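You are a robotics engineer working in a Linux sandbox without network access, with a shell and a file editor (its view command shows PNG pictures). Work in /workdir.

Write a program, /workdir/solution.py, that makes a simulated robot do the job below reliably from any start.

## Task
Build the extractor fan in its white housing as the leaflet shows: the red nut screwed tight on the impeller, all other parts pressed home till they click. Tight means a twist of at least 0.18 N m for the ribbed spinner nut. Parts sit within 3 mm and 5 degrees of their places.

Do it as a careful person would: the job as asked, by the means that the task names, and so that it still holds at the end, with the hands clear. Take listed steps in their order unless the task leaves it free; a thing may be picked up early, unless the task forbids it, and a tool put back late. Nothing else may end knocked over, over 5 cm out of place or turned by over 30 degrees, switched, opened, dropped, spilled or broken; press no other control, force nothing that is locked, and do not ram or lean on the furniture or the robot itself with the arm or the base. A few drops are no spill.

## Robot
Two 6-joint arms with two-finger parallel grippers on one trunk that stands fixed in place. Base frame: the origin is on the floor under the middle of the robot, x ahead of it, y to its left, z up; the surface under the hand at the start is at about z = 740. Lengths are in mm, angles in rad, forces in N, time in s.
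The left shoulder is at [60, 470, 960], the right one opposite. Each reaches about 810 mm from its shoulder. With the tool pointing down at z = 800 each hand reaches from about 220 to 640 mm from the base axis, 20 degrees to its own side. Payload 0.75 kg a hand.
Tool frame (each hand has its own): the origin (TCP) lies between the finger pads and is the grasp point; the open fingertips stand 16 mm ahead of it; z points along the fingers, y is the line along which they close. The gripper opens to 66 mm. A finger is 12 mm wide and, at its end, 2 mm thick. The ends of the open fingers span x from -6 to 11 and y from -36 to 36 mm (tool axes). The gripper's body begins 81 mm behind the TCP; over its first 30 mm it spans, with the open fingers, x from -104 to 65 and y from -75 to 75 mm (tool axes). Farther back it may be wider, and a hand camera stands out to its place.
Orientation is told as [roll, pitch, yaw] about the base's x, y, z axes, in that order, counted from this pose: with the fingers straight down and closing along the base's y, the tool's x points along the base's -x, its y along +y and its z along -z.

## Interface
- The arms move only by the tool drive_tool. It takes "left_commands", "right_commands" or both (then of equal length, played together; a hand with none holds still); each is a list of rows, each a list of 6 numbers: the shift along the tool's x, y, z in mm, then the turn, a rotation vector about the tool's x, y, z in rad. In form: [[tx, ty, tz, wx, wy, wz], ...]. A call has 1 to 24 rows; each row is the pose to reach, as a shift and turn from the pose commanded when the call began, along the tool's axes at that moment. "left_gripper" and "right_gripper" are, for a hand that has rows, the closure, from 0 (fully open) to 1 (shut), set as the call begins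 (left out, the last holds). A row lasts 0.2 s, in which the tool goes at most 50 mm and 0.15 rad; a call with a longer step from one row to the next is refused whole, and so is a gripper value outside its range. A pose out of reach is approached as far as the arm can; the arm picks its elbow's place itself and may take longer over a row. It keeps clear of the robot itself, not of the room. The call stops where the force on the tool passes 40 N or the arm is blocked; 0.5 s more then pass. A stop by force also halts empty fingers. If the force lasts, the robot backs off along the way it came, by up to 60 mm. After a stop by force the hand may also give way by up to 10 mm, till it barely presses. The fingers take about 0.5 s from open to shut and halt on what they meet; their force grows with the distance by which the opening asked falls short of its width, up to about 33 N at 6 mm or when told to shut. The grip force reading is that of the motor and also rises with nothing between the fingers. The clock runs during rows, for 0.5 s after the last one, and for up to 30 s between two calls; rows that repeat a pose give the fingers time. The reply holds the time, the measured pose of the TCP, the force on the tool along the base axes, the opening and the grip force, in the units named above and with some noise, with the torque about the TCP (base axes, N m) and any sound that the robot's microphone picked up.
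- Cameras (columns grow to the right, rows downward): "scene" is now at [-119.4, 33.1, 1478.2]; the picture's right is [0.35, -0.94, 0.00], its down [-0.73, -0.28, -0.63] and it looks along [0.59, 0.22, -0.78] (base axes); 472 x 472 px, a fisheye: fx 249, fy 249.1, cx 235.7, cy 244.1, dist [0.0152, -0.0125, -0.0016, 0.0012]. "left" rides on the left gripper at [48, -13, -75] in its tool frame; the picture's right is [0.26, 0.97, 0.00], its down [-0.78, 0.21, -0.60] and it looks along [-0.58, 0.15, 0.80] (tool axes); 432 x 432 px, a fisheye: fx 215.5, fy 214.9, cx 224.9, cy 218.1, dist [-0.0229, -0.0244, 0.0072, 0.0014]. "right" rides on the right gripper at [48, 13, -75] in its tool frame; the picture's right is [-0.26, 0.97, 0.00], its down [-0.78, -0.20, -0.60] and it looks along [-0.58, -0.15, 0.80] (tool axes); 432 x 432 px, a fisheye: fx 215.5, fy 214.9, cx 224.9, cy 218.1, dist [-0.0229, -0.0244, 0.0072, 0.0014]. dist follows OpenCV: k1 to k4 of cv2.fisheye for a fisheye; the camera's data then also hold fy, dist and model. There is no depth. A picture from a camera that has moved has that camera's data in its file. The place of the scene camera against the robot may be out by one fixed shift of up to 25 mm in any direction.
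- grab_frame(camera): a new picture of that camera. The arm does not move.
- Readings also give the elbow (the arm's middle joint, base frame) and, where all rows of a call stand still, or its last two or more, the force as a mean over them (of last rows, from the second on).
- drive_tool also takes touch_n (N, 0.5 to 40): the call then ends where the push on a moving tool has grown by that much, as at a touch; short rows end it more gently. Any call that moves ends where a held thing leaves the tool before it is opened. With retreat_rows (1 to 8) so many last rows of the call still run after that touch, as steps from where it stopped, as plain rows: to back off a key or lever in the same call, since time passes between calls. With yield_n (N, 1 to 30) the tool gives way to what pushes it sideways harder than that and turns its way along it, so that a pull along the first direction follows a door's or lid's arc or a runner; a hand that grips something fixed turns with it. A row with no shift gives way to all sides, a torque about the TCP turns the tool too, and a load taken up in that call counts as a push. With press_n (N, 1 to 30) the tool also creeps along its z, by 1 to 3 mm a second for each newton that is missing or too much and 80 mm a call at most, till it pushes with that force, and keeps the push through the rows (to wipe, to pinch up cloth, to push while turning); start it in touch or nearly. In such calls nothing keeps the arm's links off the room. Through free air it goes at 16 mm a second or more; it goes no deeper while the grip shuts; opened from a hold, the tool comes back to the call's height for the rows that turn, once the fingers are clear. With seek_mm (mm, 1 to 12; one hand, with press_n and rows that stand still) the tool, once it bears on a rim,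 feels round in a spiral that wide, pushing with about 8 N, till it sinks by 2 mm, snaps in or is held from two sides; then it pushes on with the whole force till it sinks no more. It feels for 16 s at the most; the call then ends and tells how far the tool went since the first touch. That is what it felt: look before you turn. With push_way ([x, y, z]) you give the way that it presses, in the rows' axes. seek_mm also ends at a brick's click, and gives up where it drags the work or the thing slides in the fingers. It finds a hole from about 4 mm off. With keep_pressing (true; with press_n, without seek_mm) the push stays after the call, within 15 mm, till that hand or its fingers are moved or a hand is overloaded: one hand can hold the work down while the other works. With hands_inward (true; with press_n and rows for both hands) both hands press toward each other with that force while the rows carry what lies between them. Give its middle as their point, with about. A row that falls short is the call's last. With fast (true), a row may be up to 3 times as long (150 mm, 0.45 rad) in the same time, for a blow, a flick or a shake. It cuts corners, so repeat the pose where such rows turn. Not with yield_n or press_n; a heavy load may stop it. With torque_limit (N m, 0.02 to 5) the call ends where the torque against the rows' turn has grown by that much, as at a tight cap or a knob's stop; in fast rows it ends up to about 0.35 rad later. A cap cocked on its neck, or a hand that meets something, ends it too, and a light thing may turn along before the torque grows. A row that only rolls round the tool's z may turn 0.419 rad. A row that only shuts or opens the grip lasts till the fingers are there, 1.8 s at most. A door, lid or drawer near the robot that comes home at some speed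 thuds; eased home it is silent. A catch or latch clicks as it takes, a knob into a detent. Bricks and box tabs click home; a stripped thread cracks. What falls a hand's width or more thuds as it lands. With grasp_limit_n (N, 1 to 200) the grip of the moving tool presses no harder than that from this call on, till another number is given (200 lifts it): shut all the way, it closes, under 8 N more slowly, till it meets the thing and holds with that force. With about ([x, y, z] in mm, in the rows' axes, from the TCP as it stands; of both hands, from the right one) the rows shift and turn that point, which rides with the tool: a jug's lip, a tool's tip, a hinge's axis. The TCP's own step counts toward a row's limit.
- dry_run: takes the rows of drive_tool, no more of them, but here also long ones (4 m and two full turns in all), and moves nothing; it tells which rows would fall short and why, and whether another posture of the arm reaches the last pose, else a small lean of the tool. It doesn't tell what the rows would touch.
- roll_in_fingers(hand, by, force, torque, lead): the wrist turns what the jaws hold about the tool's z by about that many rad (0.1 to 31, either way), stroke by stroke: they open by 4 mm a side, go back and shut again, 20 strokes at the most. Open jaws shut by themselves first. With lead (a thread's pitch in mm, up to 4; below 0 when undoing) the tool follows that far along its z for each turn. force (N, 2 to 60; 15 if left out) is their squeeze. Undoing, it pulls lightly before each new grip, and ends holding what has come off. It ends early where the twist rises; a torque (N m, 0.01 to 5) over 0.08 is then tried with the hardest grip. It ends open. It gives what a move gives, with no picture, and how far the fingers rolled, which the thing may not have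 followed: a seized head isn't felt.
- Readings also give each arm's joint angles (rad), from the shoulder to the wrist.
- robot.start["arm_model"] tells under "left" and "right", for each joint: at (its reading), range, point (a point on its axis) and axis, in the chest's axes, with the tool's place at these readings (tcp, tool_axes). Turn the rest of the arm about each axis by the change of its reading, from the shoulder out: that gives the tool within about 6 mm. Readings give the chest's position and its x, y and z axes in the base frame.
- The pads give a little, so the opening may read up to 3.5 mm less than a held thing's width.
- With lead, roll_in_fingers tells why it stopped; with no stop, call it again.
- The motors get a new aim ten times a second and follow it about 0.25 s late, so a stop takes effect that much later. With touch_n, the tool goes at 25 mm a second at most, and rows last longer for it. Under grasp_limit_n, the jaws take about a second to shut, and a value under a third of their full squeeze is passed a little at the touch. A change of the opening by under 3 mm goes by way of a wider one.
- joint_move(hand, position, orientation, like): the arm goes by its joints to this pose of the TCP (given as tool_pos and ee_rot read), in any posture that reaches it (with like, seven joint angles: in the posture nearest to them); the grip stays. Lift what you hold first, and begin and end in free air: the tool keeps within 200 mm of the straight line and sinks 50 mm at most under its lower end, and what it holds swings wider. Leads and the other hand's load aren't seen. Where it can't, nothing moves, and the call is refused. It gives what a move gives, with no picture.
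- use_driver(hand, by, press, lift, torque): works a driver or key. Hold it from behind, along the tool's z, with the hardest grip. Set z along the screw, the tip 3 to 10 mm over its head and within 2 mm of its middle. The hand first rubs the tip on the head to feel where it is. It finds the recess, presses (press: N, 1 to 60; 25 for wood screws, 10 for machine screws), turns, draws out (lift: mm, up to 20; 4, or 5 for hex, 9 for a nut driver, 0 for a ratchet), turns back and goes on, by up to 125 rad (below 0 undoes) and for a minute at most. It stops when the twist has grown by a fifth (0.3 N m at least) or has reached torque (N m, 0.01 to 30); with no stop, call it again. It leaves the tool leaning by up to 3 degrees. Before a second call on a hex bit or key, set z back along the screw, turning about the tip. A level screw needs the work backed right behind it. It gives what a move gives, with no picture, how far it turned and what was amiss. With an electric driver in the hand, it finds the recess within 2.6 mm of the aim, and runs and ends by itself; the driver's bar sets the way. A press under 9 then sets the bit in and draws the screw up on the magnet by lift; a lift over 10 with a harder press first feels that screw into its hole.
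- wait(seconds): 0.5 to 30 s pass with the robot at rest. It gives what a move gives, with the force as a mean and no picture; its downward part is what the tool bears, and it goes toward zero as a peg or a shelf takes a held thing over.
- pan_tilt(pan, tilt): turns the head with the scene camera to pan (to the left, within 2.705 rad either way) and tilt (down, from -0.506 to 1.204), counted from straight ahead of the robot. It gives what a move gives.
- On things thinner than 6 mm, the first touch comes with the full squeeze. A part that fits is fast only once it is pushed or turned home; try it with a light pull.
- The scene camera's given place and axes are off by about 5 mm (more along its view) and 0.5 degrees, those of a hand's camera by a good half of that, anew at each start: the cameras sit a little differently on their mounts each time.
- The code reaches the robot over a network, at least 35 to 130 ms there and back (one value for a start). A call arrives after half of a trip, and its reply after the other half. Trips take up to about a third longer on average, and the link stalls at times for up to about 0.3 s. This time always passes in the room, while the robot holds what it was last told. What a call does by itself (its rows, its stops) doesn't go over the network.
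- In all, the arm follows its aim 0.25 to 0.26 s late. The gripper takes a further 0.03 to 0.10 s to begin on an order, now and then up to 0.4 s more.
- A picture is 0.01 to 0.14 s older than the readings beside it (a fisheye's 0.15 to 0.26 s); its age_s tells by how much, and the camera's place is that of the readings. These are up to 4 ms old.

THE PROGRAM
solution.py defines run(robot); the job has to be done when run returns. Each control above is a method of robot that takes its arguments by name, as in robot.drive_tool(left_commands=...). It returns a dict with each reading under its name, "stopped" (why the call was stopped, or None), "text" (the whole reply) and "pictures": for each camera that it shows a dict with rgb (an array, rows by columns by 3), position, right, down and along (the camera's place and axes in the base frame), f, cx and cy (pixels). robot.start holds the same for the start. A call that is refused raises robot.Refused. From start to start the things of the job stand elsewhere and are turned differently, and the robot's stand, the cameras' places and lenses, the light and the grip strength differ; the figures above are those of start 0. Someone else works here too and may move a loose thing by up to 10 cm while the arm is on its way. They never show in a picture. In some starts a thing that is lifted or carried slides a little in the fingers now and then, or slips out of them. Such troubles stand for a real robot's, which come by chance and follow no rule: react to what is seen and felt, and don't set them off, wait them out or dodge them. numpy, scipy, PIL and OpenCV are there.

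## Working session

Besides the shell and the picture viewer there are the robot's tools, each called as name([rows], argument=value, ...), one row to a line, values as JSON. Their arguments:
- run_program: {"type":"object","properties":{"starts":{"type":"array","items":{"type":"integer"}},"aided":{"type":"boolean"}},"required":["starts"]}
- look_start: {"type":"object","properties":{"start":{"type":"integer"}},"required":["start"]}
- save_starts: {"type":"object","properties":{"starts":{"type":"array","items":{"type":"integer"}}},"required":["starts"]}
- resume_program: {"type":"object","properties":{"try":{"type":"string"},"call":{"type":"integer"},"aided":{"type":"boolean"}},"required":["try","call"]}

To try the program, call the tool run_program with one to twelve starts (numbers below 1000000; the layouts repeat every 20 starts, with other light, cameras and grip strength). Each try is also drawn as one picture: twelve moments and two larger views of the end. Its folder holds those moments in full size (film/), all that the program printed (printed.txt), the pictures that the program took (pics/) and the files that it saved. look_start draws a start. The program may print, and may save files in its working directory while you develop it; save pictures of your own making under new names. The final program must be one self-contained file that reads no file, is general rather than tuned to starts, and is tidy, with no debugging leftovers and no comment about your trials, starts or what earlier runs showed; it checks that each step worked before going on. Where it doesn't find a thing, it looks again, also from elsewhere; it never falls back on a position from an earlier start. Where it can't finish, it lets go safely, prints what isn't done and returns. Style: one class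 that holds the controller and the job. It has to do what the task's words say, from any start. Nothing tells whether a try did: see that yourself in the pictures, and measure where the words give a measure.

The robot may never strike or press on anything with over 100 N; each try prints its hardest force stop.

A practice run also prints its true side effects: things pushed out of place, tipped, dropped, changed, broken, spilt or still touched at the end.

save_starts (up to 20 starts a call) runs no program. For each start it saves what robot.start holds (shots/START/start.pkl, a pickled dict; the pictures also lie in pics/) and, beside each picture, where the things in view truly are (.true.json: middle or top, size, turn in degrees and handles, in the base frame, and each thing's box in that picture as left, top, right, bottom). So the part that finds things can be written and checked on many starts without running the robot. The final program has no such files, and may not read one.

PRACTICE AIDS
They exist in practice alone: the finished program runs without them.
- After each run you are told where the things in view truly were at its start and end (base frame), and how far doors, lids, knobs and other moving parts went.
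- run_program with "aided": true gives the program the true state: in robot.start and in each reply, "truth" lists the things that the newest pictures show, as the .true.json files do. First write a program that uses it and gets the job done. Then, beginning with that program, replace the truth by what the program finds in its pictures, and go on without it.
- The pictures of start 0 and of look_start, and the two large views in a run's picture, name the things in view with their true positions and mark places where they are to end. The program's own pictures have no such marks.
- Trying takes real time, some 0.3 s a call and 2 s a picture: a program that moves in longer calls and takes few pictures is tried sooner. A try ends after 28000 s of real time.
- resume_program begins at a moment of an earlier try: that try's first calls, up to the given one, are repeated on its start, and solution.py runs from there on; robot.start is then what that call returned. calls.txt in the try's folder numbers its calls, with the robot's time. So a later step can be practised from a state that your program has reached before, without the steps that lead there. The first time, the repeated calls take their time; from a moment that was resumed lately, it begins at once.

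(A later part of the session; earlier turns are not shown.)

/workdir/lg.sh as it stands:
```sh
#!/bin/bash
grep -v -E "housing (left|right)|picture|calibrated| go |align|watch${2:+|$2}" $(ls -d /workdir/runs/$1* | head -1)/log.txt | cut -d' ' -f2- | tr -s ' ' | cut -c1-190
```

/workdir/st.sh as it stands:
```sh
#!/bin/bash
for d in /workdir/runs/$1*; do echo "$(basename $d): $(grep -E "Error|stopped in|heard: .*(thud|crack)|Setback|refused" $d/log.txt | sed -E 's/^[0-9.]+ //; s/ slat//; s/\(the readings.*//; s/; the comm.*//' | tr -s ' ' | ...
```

```bash
cd /workdir && ./st.sh 066 | cut -c1-700; ls runs/066_start73 2>/dev/null
```

```text
066_start72: c188 Setback DROP nut ([324.0, -311.0, 752.0], 90);c702 Setback DROP switch ([638.0, -372.0, 749.0], 90);c737 refused it found no way there; nothing moved;c738 refused it found no way there; nothing moved;c739 refused it found no way there; nothing moved;c740 refused it found no way there; nothing moved;c741 refused it found no way there; nothing moved;c742 refused it found no way there; nothing moved;c743 refused it found no way there; nothing moved;c744 refused it found no way there; nothing moved;c746 Setback the right hand did not line up;c758 Setback the switch was not seen in the fingers;c769 Setback the switch was not seen in the fingers;c779 Setback the switch was not se
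066_start73:  | c131 c188  | D: 117 75 41 41 
066_start74: c105 Setback DROP motor ([479.0, 181.0, 761.0], 90); c498 !! stopped in row 7 (right hand): the force on the tool passed its limit at 40 N ; c519 !! stopped in row 7 (right hand): the force on the tool passed its limit at 40 N ;c646 Setback DROP timer ([684.0, -389.0, 752.0], 180);c1173 Setback the third did not click home;c1291 Setback the third did not click home; c1409 !! stopped in row 2 (right hand): the force on the tool passed its limit at 40 N ;c1411 Setback the third did not click home; c1514 !! stopped in row 2 (right hand): the force on the tool passed its limit at 40 N ; c1529 !! stopped in row 2 (right hand): the force on the tool passed its limit at 40 N ;c1531 Set
066_start75: c105 Setback DROP motor ([362.0, 47.0, 761.0], 90); | c198 c243  | D: 
066_start76: c107 Setback DROP motor ([370.0, 111.0, 776.0], 0); c453 !! stopped in row 6 (right hand): the force on the tool passed its limit at 40 N ;c482 Setback DROP capacitor ([596.0, -396.0, 749.0], 90);c516 refused it found no way there; nothing moved;c517 refused it found no way there; nothing moved;c518 refused it found no way there; nothing moved;c519 refused it found no way there; nothing moved;c520 refused it found no way there; nothing moved;c521 refused it found no way there; nothing moved;c522 refused it found no way there; nothing moved;c523 refused it found no way there; nothing moved;c525 Setback the right hand did not line up;c525 Setback there is no room to put the capaci
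066_start77: c185 Setback DROP nut ([399.0, -379.0, 748.0], 180);c200 Setback the nut was not found;c864 Setback DROP switch ([715.0, -335.0, 749.0], 90); | c120 c164 c715 c793 c843 c974 c1022 c1086 c1143 c1235 c1325 c1474  | D: -16 -17 -17 -18 -18 -18 -19 -23 
066_start78: c105 Setback DROP motor ([427.0, 49.0, 761.0], 90); | c205 c248  | D: 
066_start79: c104 Setback DROP motor ([438.0, 182.0, 761.0], 90); | c197 c241  | D: -88 -109 
066_start80: c196 Setback DROP nut ([618.0, -562.0, 752.0], 90); c508 !! heard: pop | stopped in row 6 (right hand): the force on the tool passed its limit at 40 N ;c642 Setback DROP timer ([647.0, -353.0, 752.0], 0); | c122 c175 c540 c622 c711 c762 c801 c867 c930 c1031 c1094 c1155  | D: 124 113 112 110 110 
066_start81: c189 Setback DROP nut ([428.0, -370.0, 748.0], 180);c690 Setback DROP switch ([666.0, -365.0, 749.0], 90);c1112 Setback the fourth is not in its slots;c1133 Setback the fourth caught on the rim of a slot;c1155 Setback the fourth caught on the rim of a slot;c1162 Setback the fourth is not in its slots;c1185 Setback the fourth caught on the rim of a slot; | c123 c169 c538 c616 c671 c834 c873 c935 c1000 c1064  | D: 176 142 135 135 134 134 
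066_start82: c208 Setback DROP nut ([562.0, -338.0, 748.0], 0);c236 Setback there is no room to put the nut down; c431 !! heard: pop | stopped in row 6 (right hand): the force on the tool passed its limit at 40 N ;c512 Setback DROP capacitor ([502.0, -412.0, 749.0], 90); | c123 c189 c491 c650 c701 c747 c783 c852 c923 c1013 c1074 c1159  | D: -91 -101 -102 -105 -109 -109 
066_start83:  c99 !! stopped in row 6 (left hand): the held thing left the tool;c99 Setback the motor slipped out of the fingers;c222 Setback DROP nut ([419.0, -344.0, 748.0], 0); | c154 c199  | D: 
ck_impeller.pkl
ck_impellerin.pkl
ck_motor.pkl
ck_motorin.pkl
ck_nutdown.pkl
ck_nutin.pkl
ck_survey.pkl
log.txt
pics
printed.txt
solution.py
```

```bash
cd /workdir && ./lg.sh 066_start72 "lower|spot|truth" | sed -n '/DROP switch/,$p' | cut -c1-150 | head -40; echo; ./lg.sh 066_start76 "lower|truth" | sed -n '/DROP capacitor/,$p' | cut -c1-150 | head -30
```

```text
c702 Setback DROP switch ([638.0, -372.0, 749.0], 90)
c721 near switch 0.71 36 0.10 T[ 626.5 -367.4 749. 36.4 84.6 -36.4]
c724 near switch 0.72 48 0.09 T[ 626.5 -367.3 749.3 36.4 84.6 -36.4]
c727 near switch 0.66 54 0.32 T[ 626.5 -367.3 749.5 36.2 84.6 -36.2]
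c729 settled right 2 [-0.02 0.06 0.04 0.18 -0.07 0.2 ]
c731 gripped switch 32.20
c737 refused it found no way there; nothing moved
c738 refused it found no way there; nothing moved
c739 refused it found no way there; nothing moved
c740 refused it found no way there; nothing moved
c741 refused it found no way there; nothing moved
c742 refused it found no way there; nothing moved
c743 refused it found no way there; nothing moved
c744 refused it found no way there; nothing moved
c745 settled right 8 [ -2.55 -4.64 -15.27 -1.08 0.25 -0.25]
c746 Setback the right hand did not line up
c753 settled right 2 [ 0.61 -0.56 -0.26 0.67 0.91 0.69]
c758 measure switch 0.28 27 [ 0.43 0.22 -0.07 -3.87 3.28 -0.98] T[-73. 2.5 22.1 -4.3 1.9 -1.4] [7, 2, 3, 4, 2, 3]
c758 Setback the switch was not seen in the fingers
c764 settled right 1 [ 0.93 -1.19 0.86 0.1 0.87 -0.1 ]
c769 measure switch 0.23 22 [-0.23 1.08 -0.84 -0.71 5.56 0.06] T[-74.4 4.5 20.9 -0.2 4.5 0.3] [4, 4, 5, 3, 0, 4]
c769 Setback the switch was not seen in the fingers
c774 settled right 0 [-1.39 -0.23 2.31 -0.23 0.61 0.37]
c779 measure switch 0.28 26 [ 0.59 1.76 0.45 -0.82 0.51 0.46] T[-70.3 2.6 18.6 -0.6 -0.1 0.2] [7, 6, 5, 5, 3, 3]
c779 Setback the switch was not seen in the fingers

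c482 Setback DROP capacitor ([596.0, -396.0, 749.0], 90)
c488 spot capacitor 1.00 0.68 45 T[ 597.8 -405.3 748.9 69. -69.7 -69.7] [-1. 0.01 -0. ] [(40, -1, 0, 0), (35, -1, 0, 0), (33, -1, 0, 0), (28, 1, 0, 0)
c497 spot capacitor 0.96 0.39 57 T[ 597.8 -405.1 749.9 68.9 -69.8 -69.8] [-1. 0.01 0. ] [(29, -1, 0, 0), (27, -1, 0, 0), (25, -1, 0, 0), (19, 1, 0, 0)
c500 near capacitor 0.81 35 0.10 T[ 599.4 -404.7 749.4 68.9 -69.9 -69.9]
c503 near capacitor 0.55 32 0.30 T[ 599.1 -404.6 749.5 68.6 -70.4 -70.4]
c506 near capacitor 0.69 48 0.14 T[ 599.4 -404.6 750.8 68.9 -69.9 -69.9]
c507 settled right 1 [ 0.12 0.29 0.59 0.15 -0.17 0.21]
c509 gripped capacitor 16.60
c516 refused it found no way there; nothing moved
c517 refused it found no way there; nothing moved
c518 refused it found no way there; nothing moved
c519 refused it found no way there; nothing moved
c520 refused it found no way there; nothing moved
c521 refused it found no way there; nothing moved
c522 refused it found no way there; nothing moved
c523 refused it found no way there; nothing moved
c524 settled right 8 [ -2.44 -4.68 -27.11 -0.84 0.3 0.09]
c525 Setback the right hand did not line up
c525 Setback there is no room to put the capacitor down
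c525 Setback there is no room to put the capacitor down
c525 Setback there is no room to put the capacitor down
```

```bash
cd /workdir && ./lg.sh 066_start81 "near|settled" | sed -n '/RESULT third/,$p' | cut -c1-140 | head -90
```

```text
c1064 RESULT third slat 8
c1065 checkpoint third
 truth slat 580 0 846 y-90 t0
c1078 gripped fourth slat 3.90 [ 18.83 -0. 20.19 -88.88 -88.88 53.41] True
 truth slat 562 1 870 y-91 t0; slat 638 387 760 y-65 t0; slat stand 588 362 748 y-65 t0
c1092 measure fourth slat 0.54 118 [ 1.01 -9.15 -1.45 0.2 -0.01 0.1 ] T[-17.8 -9.2 54. -0.2 -0.2 -0.1] [43, 63, 33, 22, 43, 24, 28, 49, 25, 
c1095 lower 0.00 [ 0.07 -0.07 15.37] 3.90
c1096 lower 0 [-0.1 0.1 11.93] 3.90
c1097 lower 0 [-0.37 -0.52 10.79] 3.90
c1098 lower 0 [-0.37 -0.84 10.32] 3.90
c1099 lower 2.50 [-1.29 -1.07 6.63] 3.90
c1100 lower 0.00 [-1.4 -1.27 5.39] 3.90
c1101 lower 0.00 [-0.98 -1.27 5. ] 3.90
c1102 lower 2.50 [-2.43 -0.31 -1.41] 3.90
c1102 sweep 0.00 [-0.72 1.51 -1.41]
 truth slat 560 12 844 y-91 t15
c1105 measure fourth slat 0.66 65 [ 0.15 -0.85 7.07 -0.17 0. 0. ] T[-18.8 -0.8 38.1 -0.2 0. 0. ] [13, 24, 33, 15, 12, 42, 35, 13, 15, 26, 28
c1105 ends [8.89 9.25] [-0.79 1.26 -1.28] 52.31
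 c1107 !! heard: pop
 truth cover 581 0 827 y-90 t0; slat 555 13 835 y-92 t43; slat 581 0 846 y-90 t0; slat 600 0 846 y-90 t0; slat 619 0 846 y-90 t0
c1112 measure fourth slat 0.37 136 [ 0.51 -0.44 8.56 0.4 0.01 -0.06] T[-18.5 -0.4 39.6 0.4 0. -0.1] [10, 26, 33, 23, 20, 44, 44, 47, 13, 44,
c1112 ends None
c1112 Setback the fourth slat is not in its slots
c1119 measure fourth slat 0.51 89 [ 0.36 -2.17 10.74 -0.97 0.01 -0.01] T[-18.6 -2.2 41.7 -1. 0. -0. ] [36, 10, 9, 12, 5, 16, 45, 27, 21, 13,
c1119 ends [11.72 13.77]
c1124 lower 0.00 [-0.33 -0.46 7.67] 0.00
c1125 lower 0 [ 0.13 -0.56 3.31] 0.00
c1126 lower 0 [ 0.41 -1.2 -1.31] 0.00
c1127 lower 0 [-0.46 -1.49 -6.48] 0.00
 c1129 !! heard: snap
c1133 Setback the fourth slat caught on the rim of a slot
 truth slat 554 15 834 y-91 t72
c1140 measure fourth slat 0.51 85 [-0.26 -0.06 10.26 -0.26 -0. 0.01] T[-19.3 -0.1 41.3 -0.3 -0. 0. ] [11, 7, 9, 12, 6, 22, 25, 26, 18, 30, 3
c1140 ends [11.98 12.53]
c1145 lower 0.00 [-0.91 0.09 6.9 ] 0.00
c1146 lower 0 [-1.22 0.14 3.11] 0.00
c1147 lower 0 [-1.49 -0.55 -1.57] 0.00
c1148 lower 0 [-1.29 -0.47 -5.63] 0.00
c1149 lower 0 [ 0.57 -0.58 -8.56] 0.00
c1155 Setback the fourth slat caught on the rim of a slot
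 truth slat 554 15 834 y-91 t73
c1162 measure fourth slat 0.34 64 [-0.27 -0.6 9.81 -0.1 -0.01 0. ] T[-19.3 -0.6 40.8 -0.1 -0. 0. ] [12, 11, 6, 10, 9, 11, 16, 18, 7, 9, 17, 
c1162 ends None
c1162 Setback the fourth slat is not in its slots
c1168 measure fourth slat 0.49 77 [-0.17 -0.61 9.58 -0.1 0. 0. ] T[-19.2 -0.6 40.6 -0.1 0. 0. ] [8, 8, 9, 12, 16, 31, 27, 22, 32, 32, 31, 37
c1168 ends [11.48 11.69]
c1172 lower 0.00 [ 0.83 -0.15 8.71] 0.00
c1173 lower 0 [ 0.15 -1.37 4.92] 0.00
c1174 lower 0 [1.1 0.1 3.06] 0.00
c1175 lower 0 [-0.91 1.44 0.58] 0.00
c1176 lower 0 [-0.77 0.32 -1.84] 0.00
c1177 lower 0 [ 0.1 1.13 -3.48] 0.00
c1178 lower 0 [-0.65 1.5 -5.07] 0.00
c1179 lower 0 [-1.15 0.85 -8.01] 0.00
c1185 Setback the fourth slat caught on the rim of a slot
```

```bash
cd /workdir && ./lg.sh 066_start74 "near|settled" | sed -n '/RESULT second/,$p' | cut -c1-140 | head -75; grep -E "heard|RESULT" runs/066_start74/log.txt | sed -n '/RESULT switch/,$p' | tr -s ' ' | cut -c1-40 | tr '\n' ';'
```

```text
c1002 RESULT second slat 7
c1003 checkpoint second
 c1004 !! BUMP right [0.8 0.8 3.9]
 truth slat 599 0 846 y-90 t0
c1015 gripped third slat 3.70 [ -4.17 -0. 63.46 -88.88 -88.88 53.41] True
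 truth slat 582 0 876 y-90 t0; slat 631 393 760 y-88 t0; slat 659 394 760 y-88 t0; slat stand 604 391 748 y-88 t0
c1029 measure third slat 0.80 138 [ 1.36 -1.26 0.45 -0.27 -0.01 -0.12] T[ 2.6 -0.5 60.1 -0.2 -0.3 -0.1] [110, 90, 63, 34, 83, 88, 51, 14, 92
c1036 lower 0.00 [-0.93 0.55 15.5 ] 3.70
c1037 lower 0 [-0.88 0.8 10.11] 3.70
c1038 lower 0 [-0.54 0.11 10.43] 3.70
c1039 lower 2.50 [-0.28 -0.32 10.69] 3.70
c1039 sweep 0.00 [ 1.39 1.54 10.69]
c1040 sweep -3.00 [0.33 0.41 7.66]
c1041 sweep -6.00 [ 0.24 -0.03 4.81]
c1042 lower 2.50 [ 0.96 -0.2 1.65] 3.70
 c1043 !! heard: snap
 c1044 !! heard: pop
 truth slat 580 0 846 y-90 t0
c1045 measure third slat 0.70 99 [-0.07 -1.09 -0.24 -0.29 -0. -0. ] T[-0.1 -1.1 30.8 -0.3 -0. -0. ] [69, 72, 19, 12, 61, 13, 30, 33, 17, 8, 
c1045 ends [1.45 2.07] [ 0.86 -0.29 1.44] 47.10
c1052 measure third slat 0.65 188 [-0.12 -0.02 -0.62 -0.48 -0. -0.03] T[-0.1 -0. 30.4 -0.5 -0. -0. ] [122, 122, 49, 42, 123, 124, 38, 48, 41
c1052 ends [0.87 1.88]
c1053 checkpoint thirdin
c1059 lower 0.00 [ 0.16 -0.21 1.52] 0.00
c1060 lower 0 [0.63 0.26 1.26] 0.00
c1061 lower 2.50 [0.59 0.13 1.06] 0.00
c1062 lower 5.00 [ 0.57 -0.01 1.13] 0.00
c1063 lower 7.50 [0.59 0.01 1.02] 0.00
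c1064 lower 10.00 [ 0.49 -0.22 1.01] 0.00
c1072 lower 0.00 [ 0.01 -0.77 3.51] 0.00
c1073 lower 0 [0.64 0.23 2.34] 0.00
c1074 lower 0 [0.76 0.25 1.29] 0.00
c1075 lower 0 [0.69 0.21 1.36] 0.00
c1076 lower 2.50 [0.69 0.1 1.16] 0.00
c1077 lower 5.00 [0.64 0.07 1.24] 0.00
c1078 lower 7.50 [ 0.51 -0.06 1.21] 0.00
c1079 lower 10.00 [ 0.4 -0.24 1.09] 0.00
c1086 lower 0.00 [-0.25 -0.36 1.79] 0.00
c1087 lower 0 [1.36 0.19 1.63] 0.00
c1088 lower 2.50 [1.34 0.11 1.53] 0.00
c1089 lower 5.00 [1.22 0.02 1.53] 0.00
c1090 lower 7.50 [ 1.18 -0.07 1.51] 0.00
c1091 lower 10.00 [ 0.95 -0.27 1.49] 0.00
c1097 lower 0.00 [-0.08 -0.23 1.89] 0.00
c1098 lower 0 [ 0.46 -0.52 1.45] 0.00
c1099 lower 2.50 [ 0.77 -0.51 0.98] 0.00
c1100 lower 5.00 [ 0.77 -0.63 1.05] 0.00
c1101 lower 7.50 [ 0.7 -0.79 1.02] 0.00
c1102 lower 10.00 [ 0.7 -0.87 1.02] 0.00
c1109 lower 0.00 [ 0.18 -0.36 1.76] 0.00
c1110 lower 0 [ 0.66 -0.02 1.42] 0.00
c1111 lower 2.50 [ 0.77 -0.05 1.09] 0.00
c1112 lower 5.00 [ 0.45 -0.53 1.32] 0.00
c1113 lower 7.50 [-0.12 -1.5 1.22] 0.00
c1114 lower 10.00 [-0.25 -6.29 1.27] 0.00
c1122 lower 0.00 [-0.12 0.12 1.8 ] 0.00
c1123 lower 0 [0.34 0.36 1.34] 0.00
c1124 lower 2.50 [0.62 0.29 1.26] 0.00
c1125 lower 5.00 [0.64 0.28 1.17] 0.00
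c1126 lower 7.50 [0.64 0.18 1.06] 0.00
c1127 lower 10.00 [0.54 0.01 1.07] 0.00
 c1128 !! heard: pop
c1128 lower 12.50 [-0.09 -0.52 1.04] 0.00
c1129 lower 15.62 [-0.81 -3.28 1.2 ] 0.00
c1130 lower 16.00 [ -0.72 -10.44 1.51] 0.00
c1136 lower 0.00 [-0.29 0.61 1.72] 0.00
 c1137 !! heard: snap
c1137 lower 0 [0.65 1.33 1.76] 0.00
c1138 lower 2.50 [0.68 1.25 1.82] 0.00
c1139 lower 5.00 [0.6 1.28 1.81] 0.00
c1140 lower 7.50 [0.64 1.3 1.77] 0.00
c1147 lower 0.00 [ 0.32 -0.22 2.35] 0.00
c1148 lower 0 [0.13 0.32 1.59] 0.00
c1149 lower 2.50 [ 0.35 -0.39 1.34] 0.00
c1150 lower 5.00 [ 0.43 -0.42 1.15] 0.00
1354.0 c846 RESULT switch 4; c877 !! heard: snap;1402.9 c881 RESULT cover 5; c937 !! heard: snap;1489.7 c943 RESULT first slat 6; c997 !! heard: snap;1576.6 c1002 RESULT second slat 7; c1043 !! heard: snap; c1044 !! heard: pop; c1128 !! heard: pop; c1137 !! heard: snap; c1153 !! heard: pop; c1205 !! heard: snap; c1245 !! heard: pop; c1257 !! heard: snap; c1272 !! heard: pop; c1324 !! heard: snap; c1365 !! heard: pop; c1377 !! heard: snap; c1394 !! heard: pop; c1446 !! heard: snap; c1485 !! heard: pop; c1495 !! heard: snap; c1513 !! heard: pop; c1568 !! heard: snap; c1595 !! heard: pop; c1618 !! heard: snap; c1635 !! heard: pop;
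```

```bash
cd /workdir && ls && ls src dev && wc -l src/* && cat mk.sh lg.sh st.sh && cat src/a_geometry.py src/b_vision.py
```

```text
bak
dev
lg.sh
mk.sh
pics
runs
shots
solution.py
src
st.sh
start0
v
dev:
ba.py
ba0.pkl
ba1.pkl
ba2.py
bench.py
cal.py
e1.py
e10.py
e11.py
e12.py
e13.py
e14.py
e15.py
e16.py
e17.py
e18.py
e19.py
e2.py
e20.py
e21.py
e22.py
e23.py
e24.py
e25.py
e26.py
e3.py
e4.py
e5.py
e6.py
e7.py
e8.py
e9.py
ed.py
geo.py
hooks.py
kin.py
lib.py
lib0.py
names.py
rd.py
replay.py
sheet.py
t1.py
t10.py
t11.py
t12.py
t13.py
t14.py
t15.py
t16.py
t17.py
t18.py
t19.py
t2.py
t20.py
t21.py
t22.py
t23.py
t24.py
t25.py
t26.py
t27.py
t28.py
t29.py
t3.py
t30.py
t31.py
t32.py
t33.py
t34.py
t35.py
t36.py
t37.py
t38.py
t39.py
t4.py
t40.py
t41.py
t42.py
t43.py
t44.py
t45.py
t46.py
t47.py
t48.py
t49.py
t5.py
t50.py
t51.py
t6.py
t60.py
t61.py
t62.py
t63.py
t64.py
t65.py
t66.py
t67.py
t68.py
t69.py
t7.py
t70.py
t71.py
t8.py
t9.py
tab.py
tr.py
vh.py
vis.py
x.py
zoom.py

src:
a_geometry.py
b_vision.py
c_models.py
d_control.py
e_seeing.py
f_handling.py
g_job.py
h_slats.py
i_build.py
  197 src/a_geometry.py
  277 src/b_vision.py
  246 src/c_models.py
  250 src/d_control.py
  223 src/e_seeing.py
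  347 src/f_handling.py
  137 src/g_job.py
  107 src/h_slats.py
   64 src/i_build.py
 1848 total
#!/bin/bash
# mk.sh experiment [run checkpoint]
cd /workdir; cat src/[a-y]_*.py dev/hooks.py dev/$1.py > solution.py
if [ -n "$2" ]; then f=$(ls -d runs/$2* | head -1)/ck_$3.pkl; echo "_RESUME='$(base64 -w0 $f)'" >> solution.py; python3 -c "import pickle;print('$f call',pickle.load(open('$f','rb'))[0])"; else echo "_RESUME=None" >> solution.py; fi
python3 -c "import ast;ast.parse(open('solution.py').read())"
#!/bin/bash
grep -v -E "housing (left|right)|picture|calibrated| go |align|watch${2:+|$2}" $(ls -d /workdir/runs/$1* | head -1)/log.txt | cut -d' ' -f2- | tr -s ' ' | cut -c1-190
#!/bin/bash
for d in /workdir/runs/$1*; do echo "$(basename $d): $(grep -E "Error|stopped in|heard: .*(thud|crack)|Setback|refused" $d/log.txt | sed -E 's/^[0-9.]+ //; s/ slat//; s/\(the readings.*//; s/; the comm.*//' | tr -s ' ' | cut -c1-200 | tr '\n' ';') | $(grep RESULT $d/log.txt | awk '{printf "%s ",$2}') | D: $(grep -E "stroke True" $d/log.txt | grep -o -E "D-?[0-9]+" | tr -d D | tr '\n' ' ')"; done
"""Builds the extractor fan: motor, impeller, nut, three modules, cover, five slats.

Lengths are in mm, angles in rad unless a name says degrees; poses are 4 x 4 matrices in the base frame.
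"""
import re
from contextlib import suppress
from functools import lru_cache
from itertools import product
from types import SimpleNamespace as Record

import cv2
import numpy as np
from scipy.spatial.transform import Rotation

# ---------------------------------------------------------------- geometry


def rotation(vector):
    return cv2.Rodrigues(np.asarray(vector, float))[0]


def rot_x(angle):
    c, s = np.cos(angle), np.sin(angle)
    return np.array([[1, 0, 0], [0, c, -s], [0, s, c]])


def rot_y(angle):
    c, s = np.cos(angle), np.sin(angle)
    return np.array([[c, 0, s], [0, 1, 0], [-s, 0, c]])


def rot_z(angle):
    c, s = np.cos(angle), np.sin(angle)
    return np.array([[c, -s, 0], [s, c, 0], [0, 0, 1]])


def pose(axes=None, place=(0, 0, 0)):
    T = np.eye(4)
    if axes is not None:
        T[:3, :3] = axes
    T[:3, 3] = place
    return T


def shift(x=0., y=0., z=0.):
    return pose(None, (x, y, z))


def inverse(T):
    return pose(T[:3, :3].T, -T[:3, :3].T @ T[:3, 3])


def apply(T, points):
    return np.asarray(points, float) @ T[:3, :3].T + T[:3, 3]


def from_twist(twist):
    return pose(rotation(twist[3:]), twist[:3])


def to_twist(T):
    return np.r_[T[:3, 3], Rotation.from_matrix(T[:3, :3]).as_rotvec()]


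def turned(T, axes, point):
    """Pose T after the rotation `axes` (base frame) about `point`."""
    return pose(axes, point - axes @ point) @ T


def tipped(T, sway, pitch, height=0.):
    """Pose T with its top tipped toward its -x and its -y end dipped (degrees), about a point at `height` in it."""
    return T @ shift(z=height) @ pose(rot_x(np.radians(pitch)) @ rot_y(-np.radians(sway))) @ shift(z=-height)


def between(A, B, part):
    turn = to_twist(inverse(A) @ B)[3:]
    return pose(A[:3, :3] @ rotation(turn * part), A[:3, 3] + (B[:3, 3] - A[:3, 3]) * part)


def yaw_of(T):
    return np.arctan2(T[1, 0] - T[0, 1], T[0, 0] + T[1, 1])


def upright(T):
    return T[2, 2] > .95


def wrap(angle, period=2 * np.pi):
    return (angle + period / 2) % period - period / 2


def steps(start, end, longest):
    return np.linspace(start, end, int(abs(end - start) / longest) + 2)[1:]


def norm(vectors):
    return np.linalg.norm(vectors, axis=-1)


def unit(vectors):
    return vectors / np.maximum(norm(vectors), 1e-12)[..., None]


# ---------------------------------------------------------------- the arms

HANDS = ('left', 'right')
OTHER = {'left': 'right', 'right': 'left'}
SIDE = {'left': 1, 'right': -1}
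SHOULDER = {'left': np.array([60., 470, 960]), 'right': np.array([60., -470, 960])}
UPPER_ARM, FOREARM, HAND = np.array([59.55, 0, 300]), 300., 199.74
LOWEST = np.array([-3., -1.8, .25, -3., -1.8, -3.])
HIGHEST = np.array([3., 1.2217, 3.05, 3., 2.19, 3.])
STIFFNESS = np.array([43., 265, 227, 78, 37, 10.4])                  # N m per rad
SAG = np.radians([0, .03, 0, -.2, .1, 0])                            # unread yield per N m of weight
DOWN = np.diag([-1., 1, -1])
FLANGE = rot_y(np.pi / 2)
MOUNT = {'left': pose(rotation([-.5442, -.4187, 1.2644]), [48.2, -12.8, -74.4]),
         'right': pose(rotation([-.4484, -.5826, 1.7598]), [48.2, 12.6, -75.9])}
OPENING = 66.
TIP = np.array([10., 0, 15.5])                                       # lowest corner of a leaning finger


def leaning(heading, lean, sway=0.):
    """Tool axes (degrees): fingers lean toward `heading`, close across it, and sway about it."""
    heading, lean, sway = np.radians([heading, lean, sway])
    return rot_z(heading) @ rot_x(sway) @ rot_y(-lean) @ DOWN


def chain(hand, q):
    """Tool pose, joint axes and points on them, for waist, shoulder, elbow and three wrist angles."""
    waist = rot_z(q[0])
    upper = waist @ rot_y(q[1])
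    fore = upper @ rot_y(q[2] - np.pi / 2)
    rolled = fore @ rot_x(q[3])
    bent = rolled @ rot_y(q[4])
    elbow = SHOULDER[hand] + upper @ UPPER_ARM
    wrist = elbow + FOREARM * fore[:, 0]
    axes = np.array([waist[:, 2], waist[:, 1], waist[:, 1], fore[:, 0], rolled[:, 1], bent[:, 0]])
    points = np.array([SHOULDER[hand]] * 2 + [elbow] + [wrist] * 3)
    return pose(bent @ rot_x(q[5]) @ FLANGE, wrist + HAND * bent[:, 0]), axes, points


def forward(hand, q):
    return chain(hand, q)[0]


def jacobian(hand, q):
    T, axes, points = chain(hand, q)
    return np.vstack([np.cross(axes, T[:3, 3] - points).T, axes.T])


def solve(hand, T, near=None, spare=1e-6):
    """Joint angles for a tool pose, elbow up, the wrist as `near` has it and `spare` mm or more short of full reach."""
    wrist = T[:3, 3] - HAND * T[:3, 2] - SHOULDER[hand]
    upper = norm(UPPER_ARM)
    span = np.clip(norm(wrist), 20, upper + FOREARM - spare)
    rise = np.arctan2(wrist[2], np.hypot(wrist[0], wrist[1]))
    at_shoulder = np.arccos((upper ** 2 + span ** 2 - FOREARM ** 2) / (2 * upper * span))
    at_wrist = np.arccos((FOREARM ** 2 + span ** 2 - upper ** 2) / (2 * FOREARM * span))
    waist = np.arctan2(wrist[1], wrist[0])
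    shoulder = np.arctan2(UPPER_ARM[2], UPPER_ARM[0]) - rise - at_shoulder
    M = (rot_z(waist) @ rot_y(at_wrist - rise)).T @ T[:3, :3] @ FLANGE.T
    q = np.array([waist, shoulder, np.pi / 2 - rise + at_wrist - shoulder,
                  np.arctan2(M[1, 0], -M[2, 0]), np.arccos(np.clip(M[0, 0], -1, 1)), np.arctan2(M[0, 1], M[0, 2])])
    if near is None:
        return q
    options = [near + wrap(option - near) for option in (q, q * [1, 1, 1, 1, -1, 1] + [0, 0, 0, np.pi, 0, np.pi])]
    return min(options, key=lambda option: norm(option - near))


def weight_torque(hand, q):
    """What the arm's own weight puts on each joint, in N m."""
    T, axes, points = chain(hand, q)
    masses = ((1., points[1] + .65 * (points[2] - points[1]), 2), (.9, points[2] + .55 * (points[3] - points[2]), 3),
              (.85, apply(T, [-15, 0, -110]), 6))
    torque = np.zeros(6)
    for mass, centre, joints in masses:
        torque[:joints] += (np.cross(centre - points, [0, 0, -9.81e-3 * mass]) * axes).sum(1)[:joints]
    return torque


def slack(hand, q):
    """Middle and half width of the band in which friction lets a joint's aim lie off its angle."""
    load = weight_torque(hand, q) / STIFFNESS
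    return (-load * [0, .56, .5, .6, 0, 0] - [0, .004, 0, 0, 0, 0],
            abs(load) * [0, .56, 0, 0, 0, 0] + [.003, .002, .006, .004, .006, .002])


def heading_of(tool):
    """The way, in degrees, across which the fingers close."""
    return np.degrees(np.arctan2(-tool[0, 1], tool[1, 1]))


def bearing(hand, place):
    """The way, in degrees, from a shoulder to a place."""
    return np.degrees(np.arctan2(*(place[:3] - SHOULDER[hand])[1::-1]))

# ---------------------------------------------------------------- pictures and outlines


def make_picture(data):
    axes = np.array([data['right'], data['down'], data['along']], float).T
    left, _, right = np.linalg.svd(axes)
    told = pose(left @ right, data['position'])
    return Record(rgb=np.asarray(data['rgb'], np.float32), focal=np.array([data['f'], data.get('fy', data['f'])]),
                  centre=np.array([data['cx'], data['cy']]), dist=np.array(data['dist']), told=told, pose=told,
                  blockers=[], classes=None)


def to_pixels(picture, seen):
    """Fisheye projection of points given in the camera's frame."""
    off_axis = np.maximum(np.hypot(seen[..., 0], seen[..., 1]), 1e-9)
    angle = np.arctan2(off_axis, seen[..., 2])
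    radius = angle * np.polyval(np.r_[picture.dist[::-1], 1], angle ** 2)
    return picture.centre + picture.focal * (radius / off_axis)[..., None] * seen[..., :2]


def project(picture, points):
    return to_pixels(picture, apply(inverse(picture.pose), points))


def rays(picture, pixels):
    flat = (np.asarray(pixels, float) - picture.centre) / picture.focal
    radius = angle = norm(flat)
    for _ in range(8):
        angle = radius / np.polyval(np.r_[picture.dist[::-1], 1], angle ** 2)
    seen = np.concatenate([unit(flat) * np.sin(angle)[..., None], np.cos(angle)[..., None]], -1)
    return seen @ picture.pose[:3, :3].T


def on_level(picture, pixels, height):
    way, eye = rays(picture, pixels), picture.pose[:3, 3]
    return eye + way * ((height - eye[2]) / np.minimum(way[..., 2], -1e-3))[..., None]


def sample(image, pixels):
    pixels = pixels.astype(np.float32)
    return cv2.remap(image, pixels[..., 0], pixels[..., 1], cv2.INTER_LINEAR)


def in_frame(picture, pixels, border=4):
    size = np.array(picture.rgb.shape[1::-1])
    inside = (pixels > border).all(-1) & (pixels < size - 1 - border).all(-1)
    return inside & (norm((pixels - picture.centre) / picture.focal) < 1. - border / picture.focal[0])


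def circle(radius, centre=(0, 0), corners=32):
    angles = np.arange(corners) * 2 * np.pi / corners
    return radius * np.c_[np.cos(angles), np.sin(angles)] + centre


def rectangle(half_x, half_y, centre=(0, 0)):
    return np.array([[1., -1], [1, 1], [-1, 1], [-1, -1]]) * [half_x, half_y] + centre


def solid(*levels):
    """A convex body from stacked (height, polygon) levels, with its faces and edges."""
    corner = np.array([np.c_[polygon, np.full(len(polygon), height)] for height, polygon in levels], float)
    following = np.roll(corner, -1, 1)
    sides = unit(np.cross(following[1:] - corner[:-1], corner[1:] - following[:-1]))
    up = np.tile([0., 0, 1], (1, corner.shape[1], 1))
    normal = np.concatenate([-up, sides, up])
    offset = (normal * np.concatenate([corner[:1], corner[:-1], corner[-1:]])).sum(2)
    face = np.arange(offset.size).reshape(offset.shape)
    return Record(normal=normal.reshape(-1, 3), offset=offset.ravel(), corners=corner.reshape(-1, 3),
                  start=np.concatenate([corner, corner[:-1]]).reshape(-1, 3),
                  end=np.concatenate([following, corner[1:]]).reshape(-1, 3),
                  face_a=np.r_[face[:-1].ravel(), face[1:-1].ravel()],
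                  face_b=np.r_[face[1:].ravel(), np.roll(face[1:-1], 1, 1).ravel()])


def prism(polygon, bottom, top):
    return solid((bottom, polygon), (top, polygon))


def turned_body(*profile):
    return solid(*[(height, circle(radius)) for height, radius in profile])


def silhouette(body, eye):
    """Starts, ends and outward directions of the edges that bound a convex body as seen from `eye`."""
    facing = body.normal @ eye > body.offset
    rim = facing[body.face_a] != facing[body.face_b]
    return body.start[rim], body.end[rim], body.normal[body.face_a[rim]] + body.normal[body.face_b[rim]]


def loop(polygon, height):
    """A level polygon as edges, in the form of `silhouette`."""
    start = np.c_[polygon, np.full(len(polygon), height)]
    end = np.roll(start, -1, 0)
    return start, end, np.cross(end - start, [0, 0, 1])


def hidden(body, eye, points, margin=0.):
    """Which points a convex body, grown by `margin`, hides from `eye`."""
    a = body.normal @ eye - body.offset - margin
    b = points @ body.normal.T - body.offset - margin
    crossing = a / np.where(a == b, 1e-9, a - b)
    enter = np.where((a > 0) & (b <= 0), crossing, 0).max(1)
    leave = np.where((a <= 0) & (b > 0), crossing, 1).min(1)
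    return (enter < leave) & ~((a > 0) & (b > 0)).any(1)


def unblocked(picture, points, blockers=()):
    free = np.ones(len(points), bool)
    for body, T, margin in list(picture.blockers) + list(blockers):
        back = inverse(T)
        free &= ~hidden(body, apply(back, picture.pose[:3, 3]), apply(back, points), margin)
    return free


def edge_points(picture, model, T, blockers=(), spacing=3.):
    """Points along the edges of a model at pose T that the picture should show.

    A model's `edges(eye)` lists (starts, ends, outward directions, colour); the colour is a weighting of red, green
    and blue that falls across the edge going outward, or zero for any change. Its `bodies` hide edges behind them.
    """
    eye = apply(inverse(T), picture.pose[:3, 3])
    found = []
    for start, end, outward, colour in model.edges(eye):
        length = norm(project(picture, apply(T, start)) - project(picture, apply(T, end)))
        run = np.r_[0, np.cumsum(np.minimum(length, 400))]
        at = np.arange(spacing / 2, run[-1], spacing)
        i = np.searchsorted(run, at) - 1
        part = (at - run[i]) / (run[i + 1] - run[i])
        found.append((start[i] + (end - start)[i] * part[:, None], (end - start)[i], outward[i],
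                      np.tile(colour, (len(i), 1))))
    points, along, outward, colour = (np.concatenate(column) for column in zip(*found))
    pixels = project(picture, apply(T, points))
    own = [(body, T, -.3) for body in model.bodies]
    keep = in_frame(picture, pixels) & unblocked(picture, apply(T, points), own + list(blockers))
    points, pixels = points[keep], pixels[keep]
    tangent = unit(project(picture, apply(T, points + .01 * unit(along[keep]))) - pixels)
    normal = tangent[:, ::-1] * [1, -1]
    away = project(picture, apply(T, points + .01 * unit(outward[keep]))) - pixels
    normal *= np.sign((normal * away).sum(1))[:, None]
    return Record(points=points, pixels=pixels, normal=normal, colour=colour[keep].astype(np.float32))


def match_edges(picture, edges, reach):
    """Looks across each edge point for the best step; adds where it lies and how much it counts."""
    offsets = np.arange(-reach - 1, reach + 1.01, .5)
    line = edges.pixels[:, None] + offsets[None, :, None] * edges.normal[:, None]
    aside = (edges.normal[:, ::-1] * [1, -1])[:, None]
    profile = sum(sample(picture.rgb, line + k * aside) for k in (-1, 0, 1)) / 3
    change, offsets = profile[:, :-2] - profile[:, 2:], offsets[1:-1]
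    fall = np.where(edges.colour.any(1)[:, None], (change * edges.colour[:, None]).sum(2), norm(change) / 1.7)
    best = np.argmax((fall * np.exp(-.5 * (offsets / reach) ** 2))[:, 1:-1], 1) + 1
    before, peak, after = (fall[np.arange(len(fall)), best + k] for k in (-1, 0, 1))
    offset = offsets[best] + .5 * np.clip(.5 * (before - after) / np.minimum(before - 2 * peak + after, -1e-6), -1, 1)
    edges.found = edges.pixels + offset[:, None] * edges.normal
    edges.weight = np.clip(peak / 20, 0, 1) * (peak > 4) * (peak >= np.maximum(before, after))
    return edges


def edge_error(picture, edges, T):
    return ((edges.found - project(picture, apply(T, edges.points))) * edges.normal).sum(1)


def fit(pictures, model, T, spread, reaches=(6, 4, 2.5, 2), blockers=(), prior=None):
    """Refines a model's pose on its edges in one or more pictures.

    `spread` is how far the pose may stray from `prior` along and about the model's own axes. Returns the pose, the
    information that the pictures hold on it, and the share and number of edge points that agree.
    """
    prior = T if prior is None else prior
    hold = np.diag(1 / np.maximum(spread, 1e-6) ** 2)
    nudges = [from_twist(twist) for twist in np.eye(6) * 1e-4]
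    result = Record(pose=T, information=np.zeros((6, 6)), share=0., count=0)
    for reach in reaches:
        views = [(picture, edge_points(picture, model, T, blockers)) for picture in pictures]
        views = [(picture, match_edges(picture, edges, reach)) for picture, edges in views if len(edges.points)]
        if not views:
            return result
        weight = np.concatenate([edges.weight for _, edges in views])
        for _ in range(3):
            error, *nudged = (np.concatenate([edge_error(picture, edges, T @ nudge) for picture, edges in views])
                              for nudge in [np.eye(4)] + nudges)
            slope = (error - np.array(nudged)).T / 1e-4
            trust = weight / (1 + (error / (reach / 4)) ** 2)
            information = slope.T @ (slope * trust[:, None])
            pull = slope.T @ (trust * error) - hold @ to_twist(inverse(prior) @ T)
            T = T @ from_twist(np.linalg.solve(information + hold, pull))
    agree = (abs(error) < 1.2) & (weight > 0)
    return Record(pose=T, information=information, share=agree.mean(), count=agree.sum())


def slide_into_place(picture, model, T, reach, turns=(0,), scales=(1,), blockers=()):
    """Where the model's outline best fits the picture when slid, turned and scaled: its edge points and pixels."""
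    edges = edge_points(picture, model, T, blockers, spacing=4)
    if len(edges.points) < 10:
        return edges, None
    blur = cv2.GaussianBlur(picture.rgb, (0, 0), 2.)
    across, down = cv2.Sobel(blur, -1, 1, 0) / 8, cv2.Sobel(blur, -1, 0, 1) / 8
    offsets = np.arange(-reach, reach + 1, 2)
    slides = np.stack(np.meshgrid(offsets, offsets), -1).reshape(-1, 2)
    middle, best, best_score = edges.pixels.mean(0), None, -np.inf
    for turn in turns:
        for scale in scales:
            pixels = (edges.pixels - middle) @ rot_z(turn)[:2, :2].T * scale + middle
            tried = pixels[:, None] + slides
            rise = sum((sample(slope, tried) * edges.colour[:, None]).sum(2) * edges.normal[:, k:k + 1]
                       for k, slope in enumerate((across, down)))
            score = np.clip(-rise, -4, 10).sum(0)
            if score.max() > best_score:
                best, best_score = pixels + slides[score.argmax()], score.max()
    return edges, best


def pose_from_pixels(picture, points, pixels, T, spread):
    """The pose near T that puts model points on these pixels."""
    prior, hold = T, np.diag(1 / np.maximum(spread, 1e-6) ** 2)
    for _ in range(5):
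        now = project(picture, apply(T, points))
        slope = np.stack([(project(picture, apply(T @ from_twist(twist), points)) - now).ravel() / 1e-4
                          for twist in np.eye(6) * 1e-4], 1)
        pull = slope.T @ (pixels - now).ravel() - hold @ to_twist(inverse(prior) @ T)
        T = T @ from_twist(np.linalg.solve(slope.T @ slope + hold, pull))
    return T


def ramp(values, start, end):
    return np.clip((values - start) / (end - start), 0, 1)


def colour_classes(picture, table_height):
    """How much each pixel looks like each kind of surface, judged against the table's own colour; NaN if unseen."""
    rows, columns = picture.rgb.shape[:2]
    pixels = np.stack(np.meshgrid(np.arange(0, columns, 3), np.arange(0, rows, 3)), -1).reshape(-1, 2)
    places = on_level(picture, pixels, table_height + 10)
    seen = in_frame(picture, pixels) & (rays(picture, pixels)[:, 2] < -.1) & unblocked(picture, places)
    tone = np.log(cv2.GaussianBlur(picture.rgb, (0, 0), .7) + 6)
    table = tone[pixels[:, 1], pixels[:, 0]][seen & (norm(places[:, :2] - [550, 0]) < 520)]
    blueness = table[:, 2] - table[:, 0]
    tone = tone - np.median(table[blueness > np.percentile(blueness, 85) - .12], 0)
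    warm, green, light = tone @ np.float32([1, 0, -1]), tone @ np.float32([-1, 2, -1]), tone.mean(2)
    plain = ramp(abs(green), .35, .2)
    neutral = ramp(warm, .1, .22) * ramp(warm, .7, .5) * plain
    classes = {'table': ramp(warm, .22, .1) * plain * ramp(light, -1.1, -.8), 'dark': ramp(light, -.45, -.9) * plain,
               'grey': neutral * ramp(light, -1.1, -.8), 'white': neutral * ramp(light, .1, .3),
               'warm': ramp(warm, .45, .75) * ramp(green, -.45, -.25), 'green': ramp(green, .25, .7),
               'red': ramp(warm, .45, .75) * ramp(green, -.25, -.5)}
    seen = np.kron(seen.reshape(-1, len(range(0, columns, 3))), np.ones((3, 3)))[:rows, :columns]
    return {name: np.where(seen, image, np.nan).astype(np.float32) for name, image in classes.items()}


def likeness(picture, marks, places, axes):
    """For each place, how well the picture shows the colours of a model's marks there; NaN where it can't tell."""
    score = np.ones(len(places))
    for name, points in marks:
        pixels = project(picture, places[:, None] + points @ axes.T).astype(np.float32)
        values = cv2.remap(picture.classes[name], pixels[..., 0], pixels[..., 1], cv2.INTER_NEAREST,
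                           borderValue=np.nan)
        known = np.isfinite(values).sum(1)
        score *= np.where(known > .4 * len(points), np.nansum(values, 1) / np.maximum(known, 1), np.nan)
    return score


def search(pictures, marks, places, yaws, count=3):
    """The few likely upright poses of a model's marks among these places and yaws, each with its score."""
    scores = np.array([[likeness(picture, marks, places, rot_z(yaw)) for picture in pictures] for yaw in yaws])
    scores = np.nansum(scores, 1) / np.maximum(np.isfinite(scores).sum(1), 1)
    found = []
    for _ in range(count):
        turn, at = np.unravel_index(scores.argmax(), scores.shape)
        if scores[turn, at] < max([.12] + [score / 2 for score, _ in found]):
            break
        near = norm(places - places[at]) < 12
        weight = ramp(scores[turn], .85 * scores[turn, at], scores[turn, at] + 1e-6) * near + 1e-9 * near
        found.append((scores[turn, at], pose(rot_z(yaws[turn]), weight @ places / weight.sum())))
        scores[:, norm(places - places[at]) < 25] = 0
    return found
```

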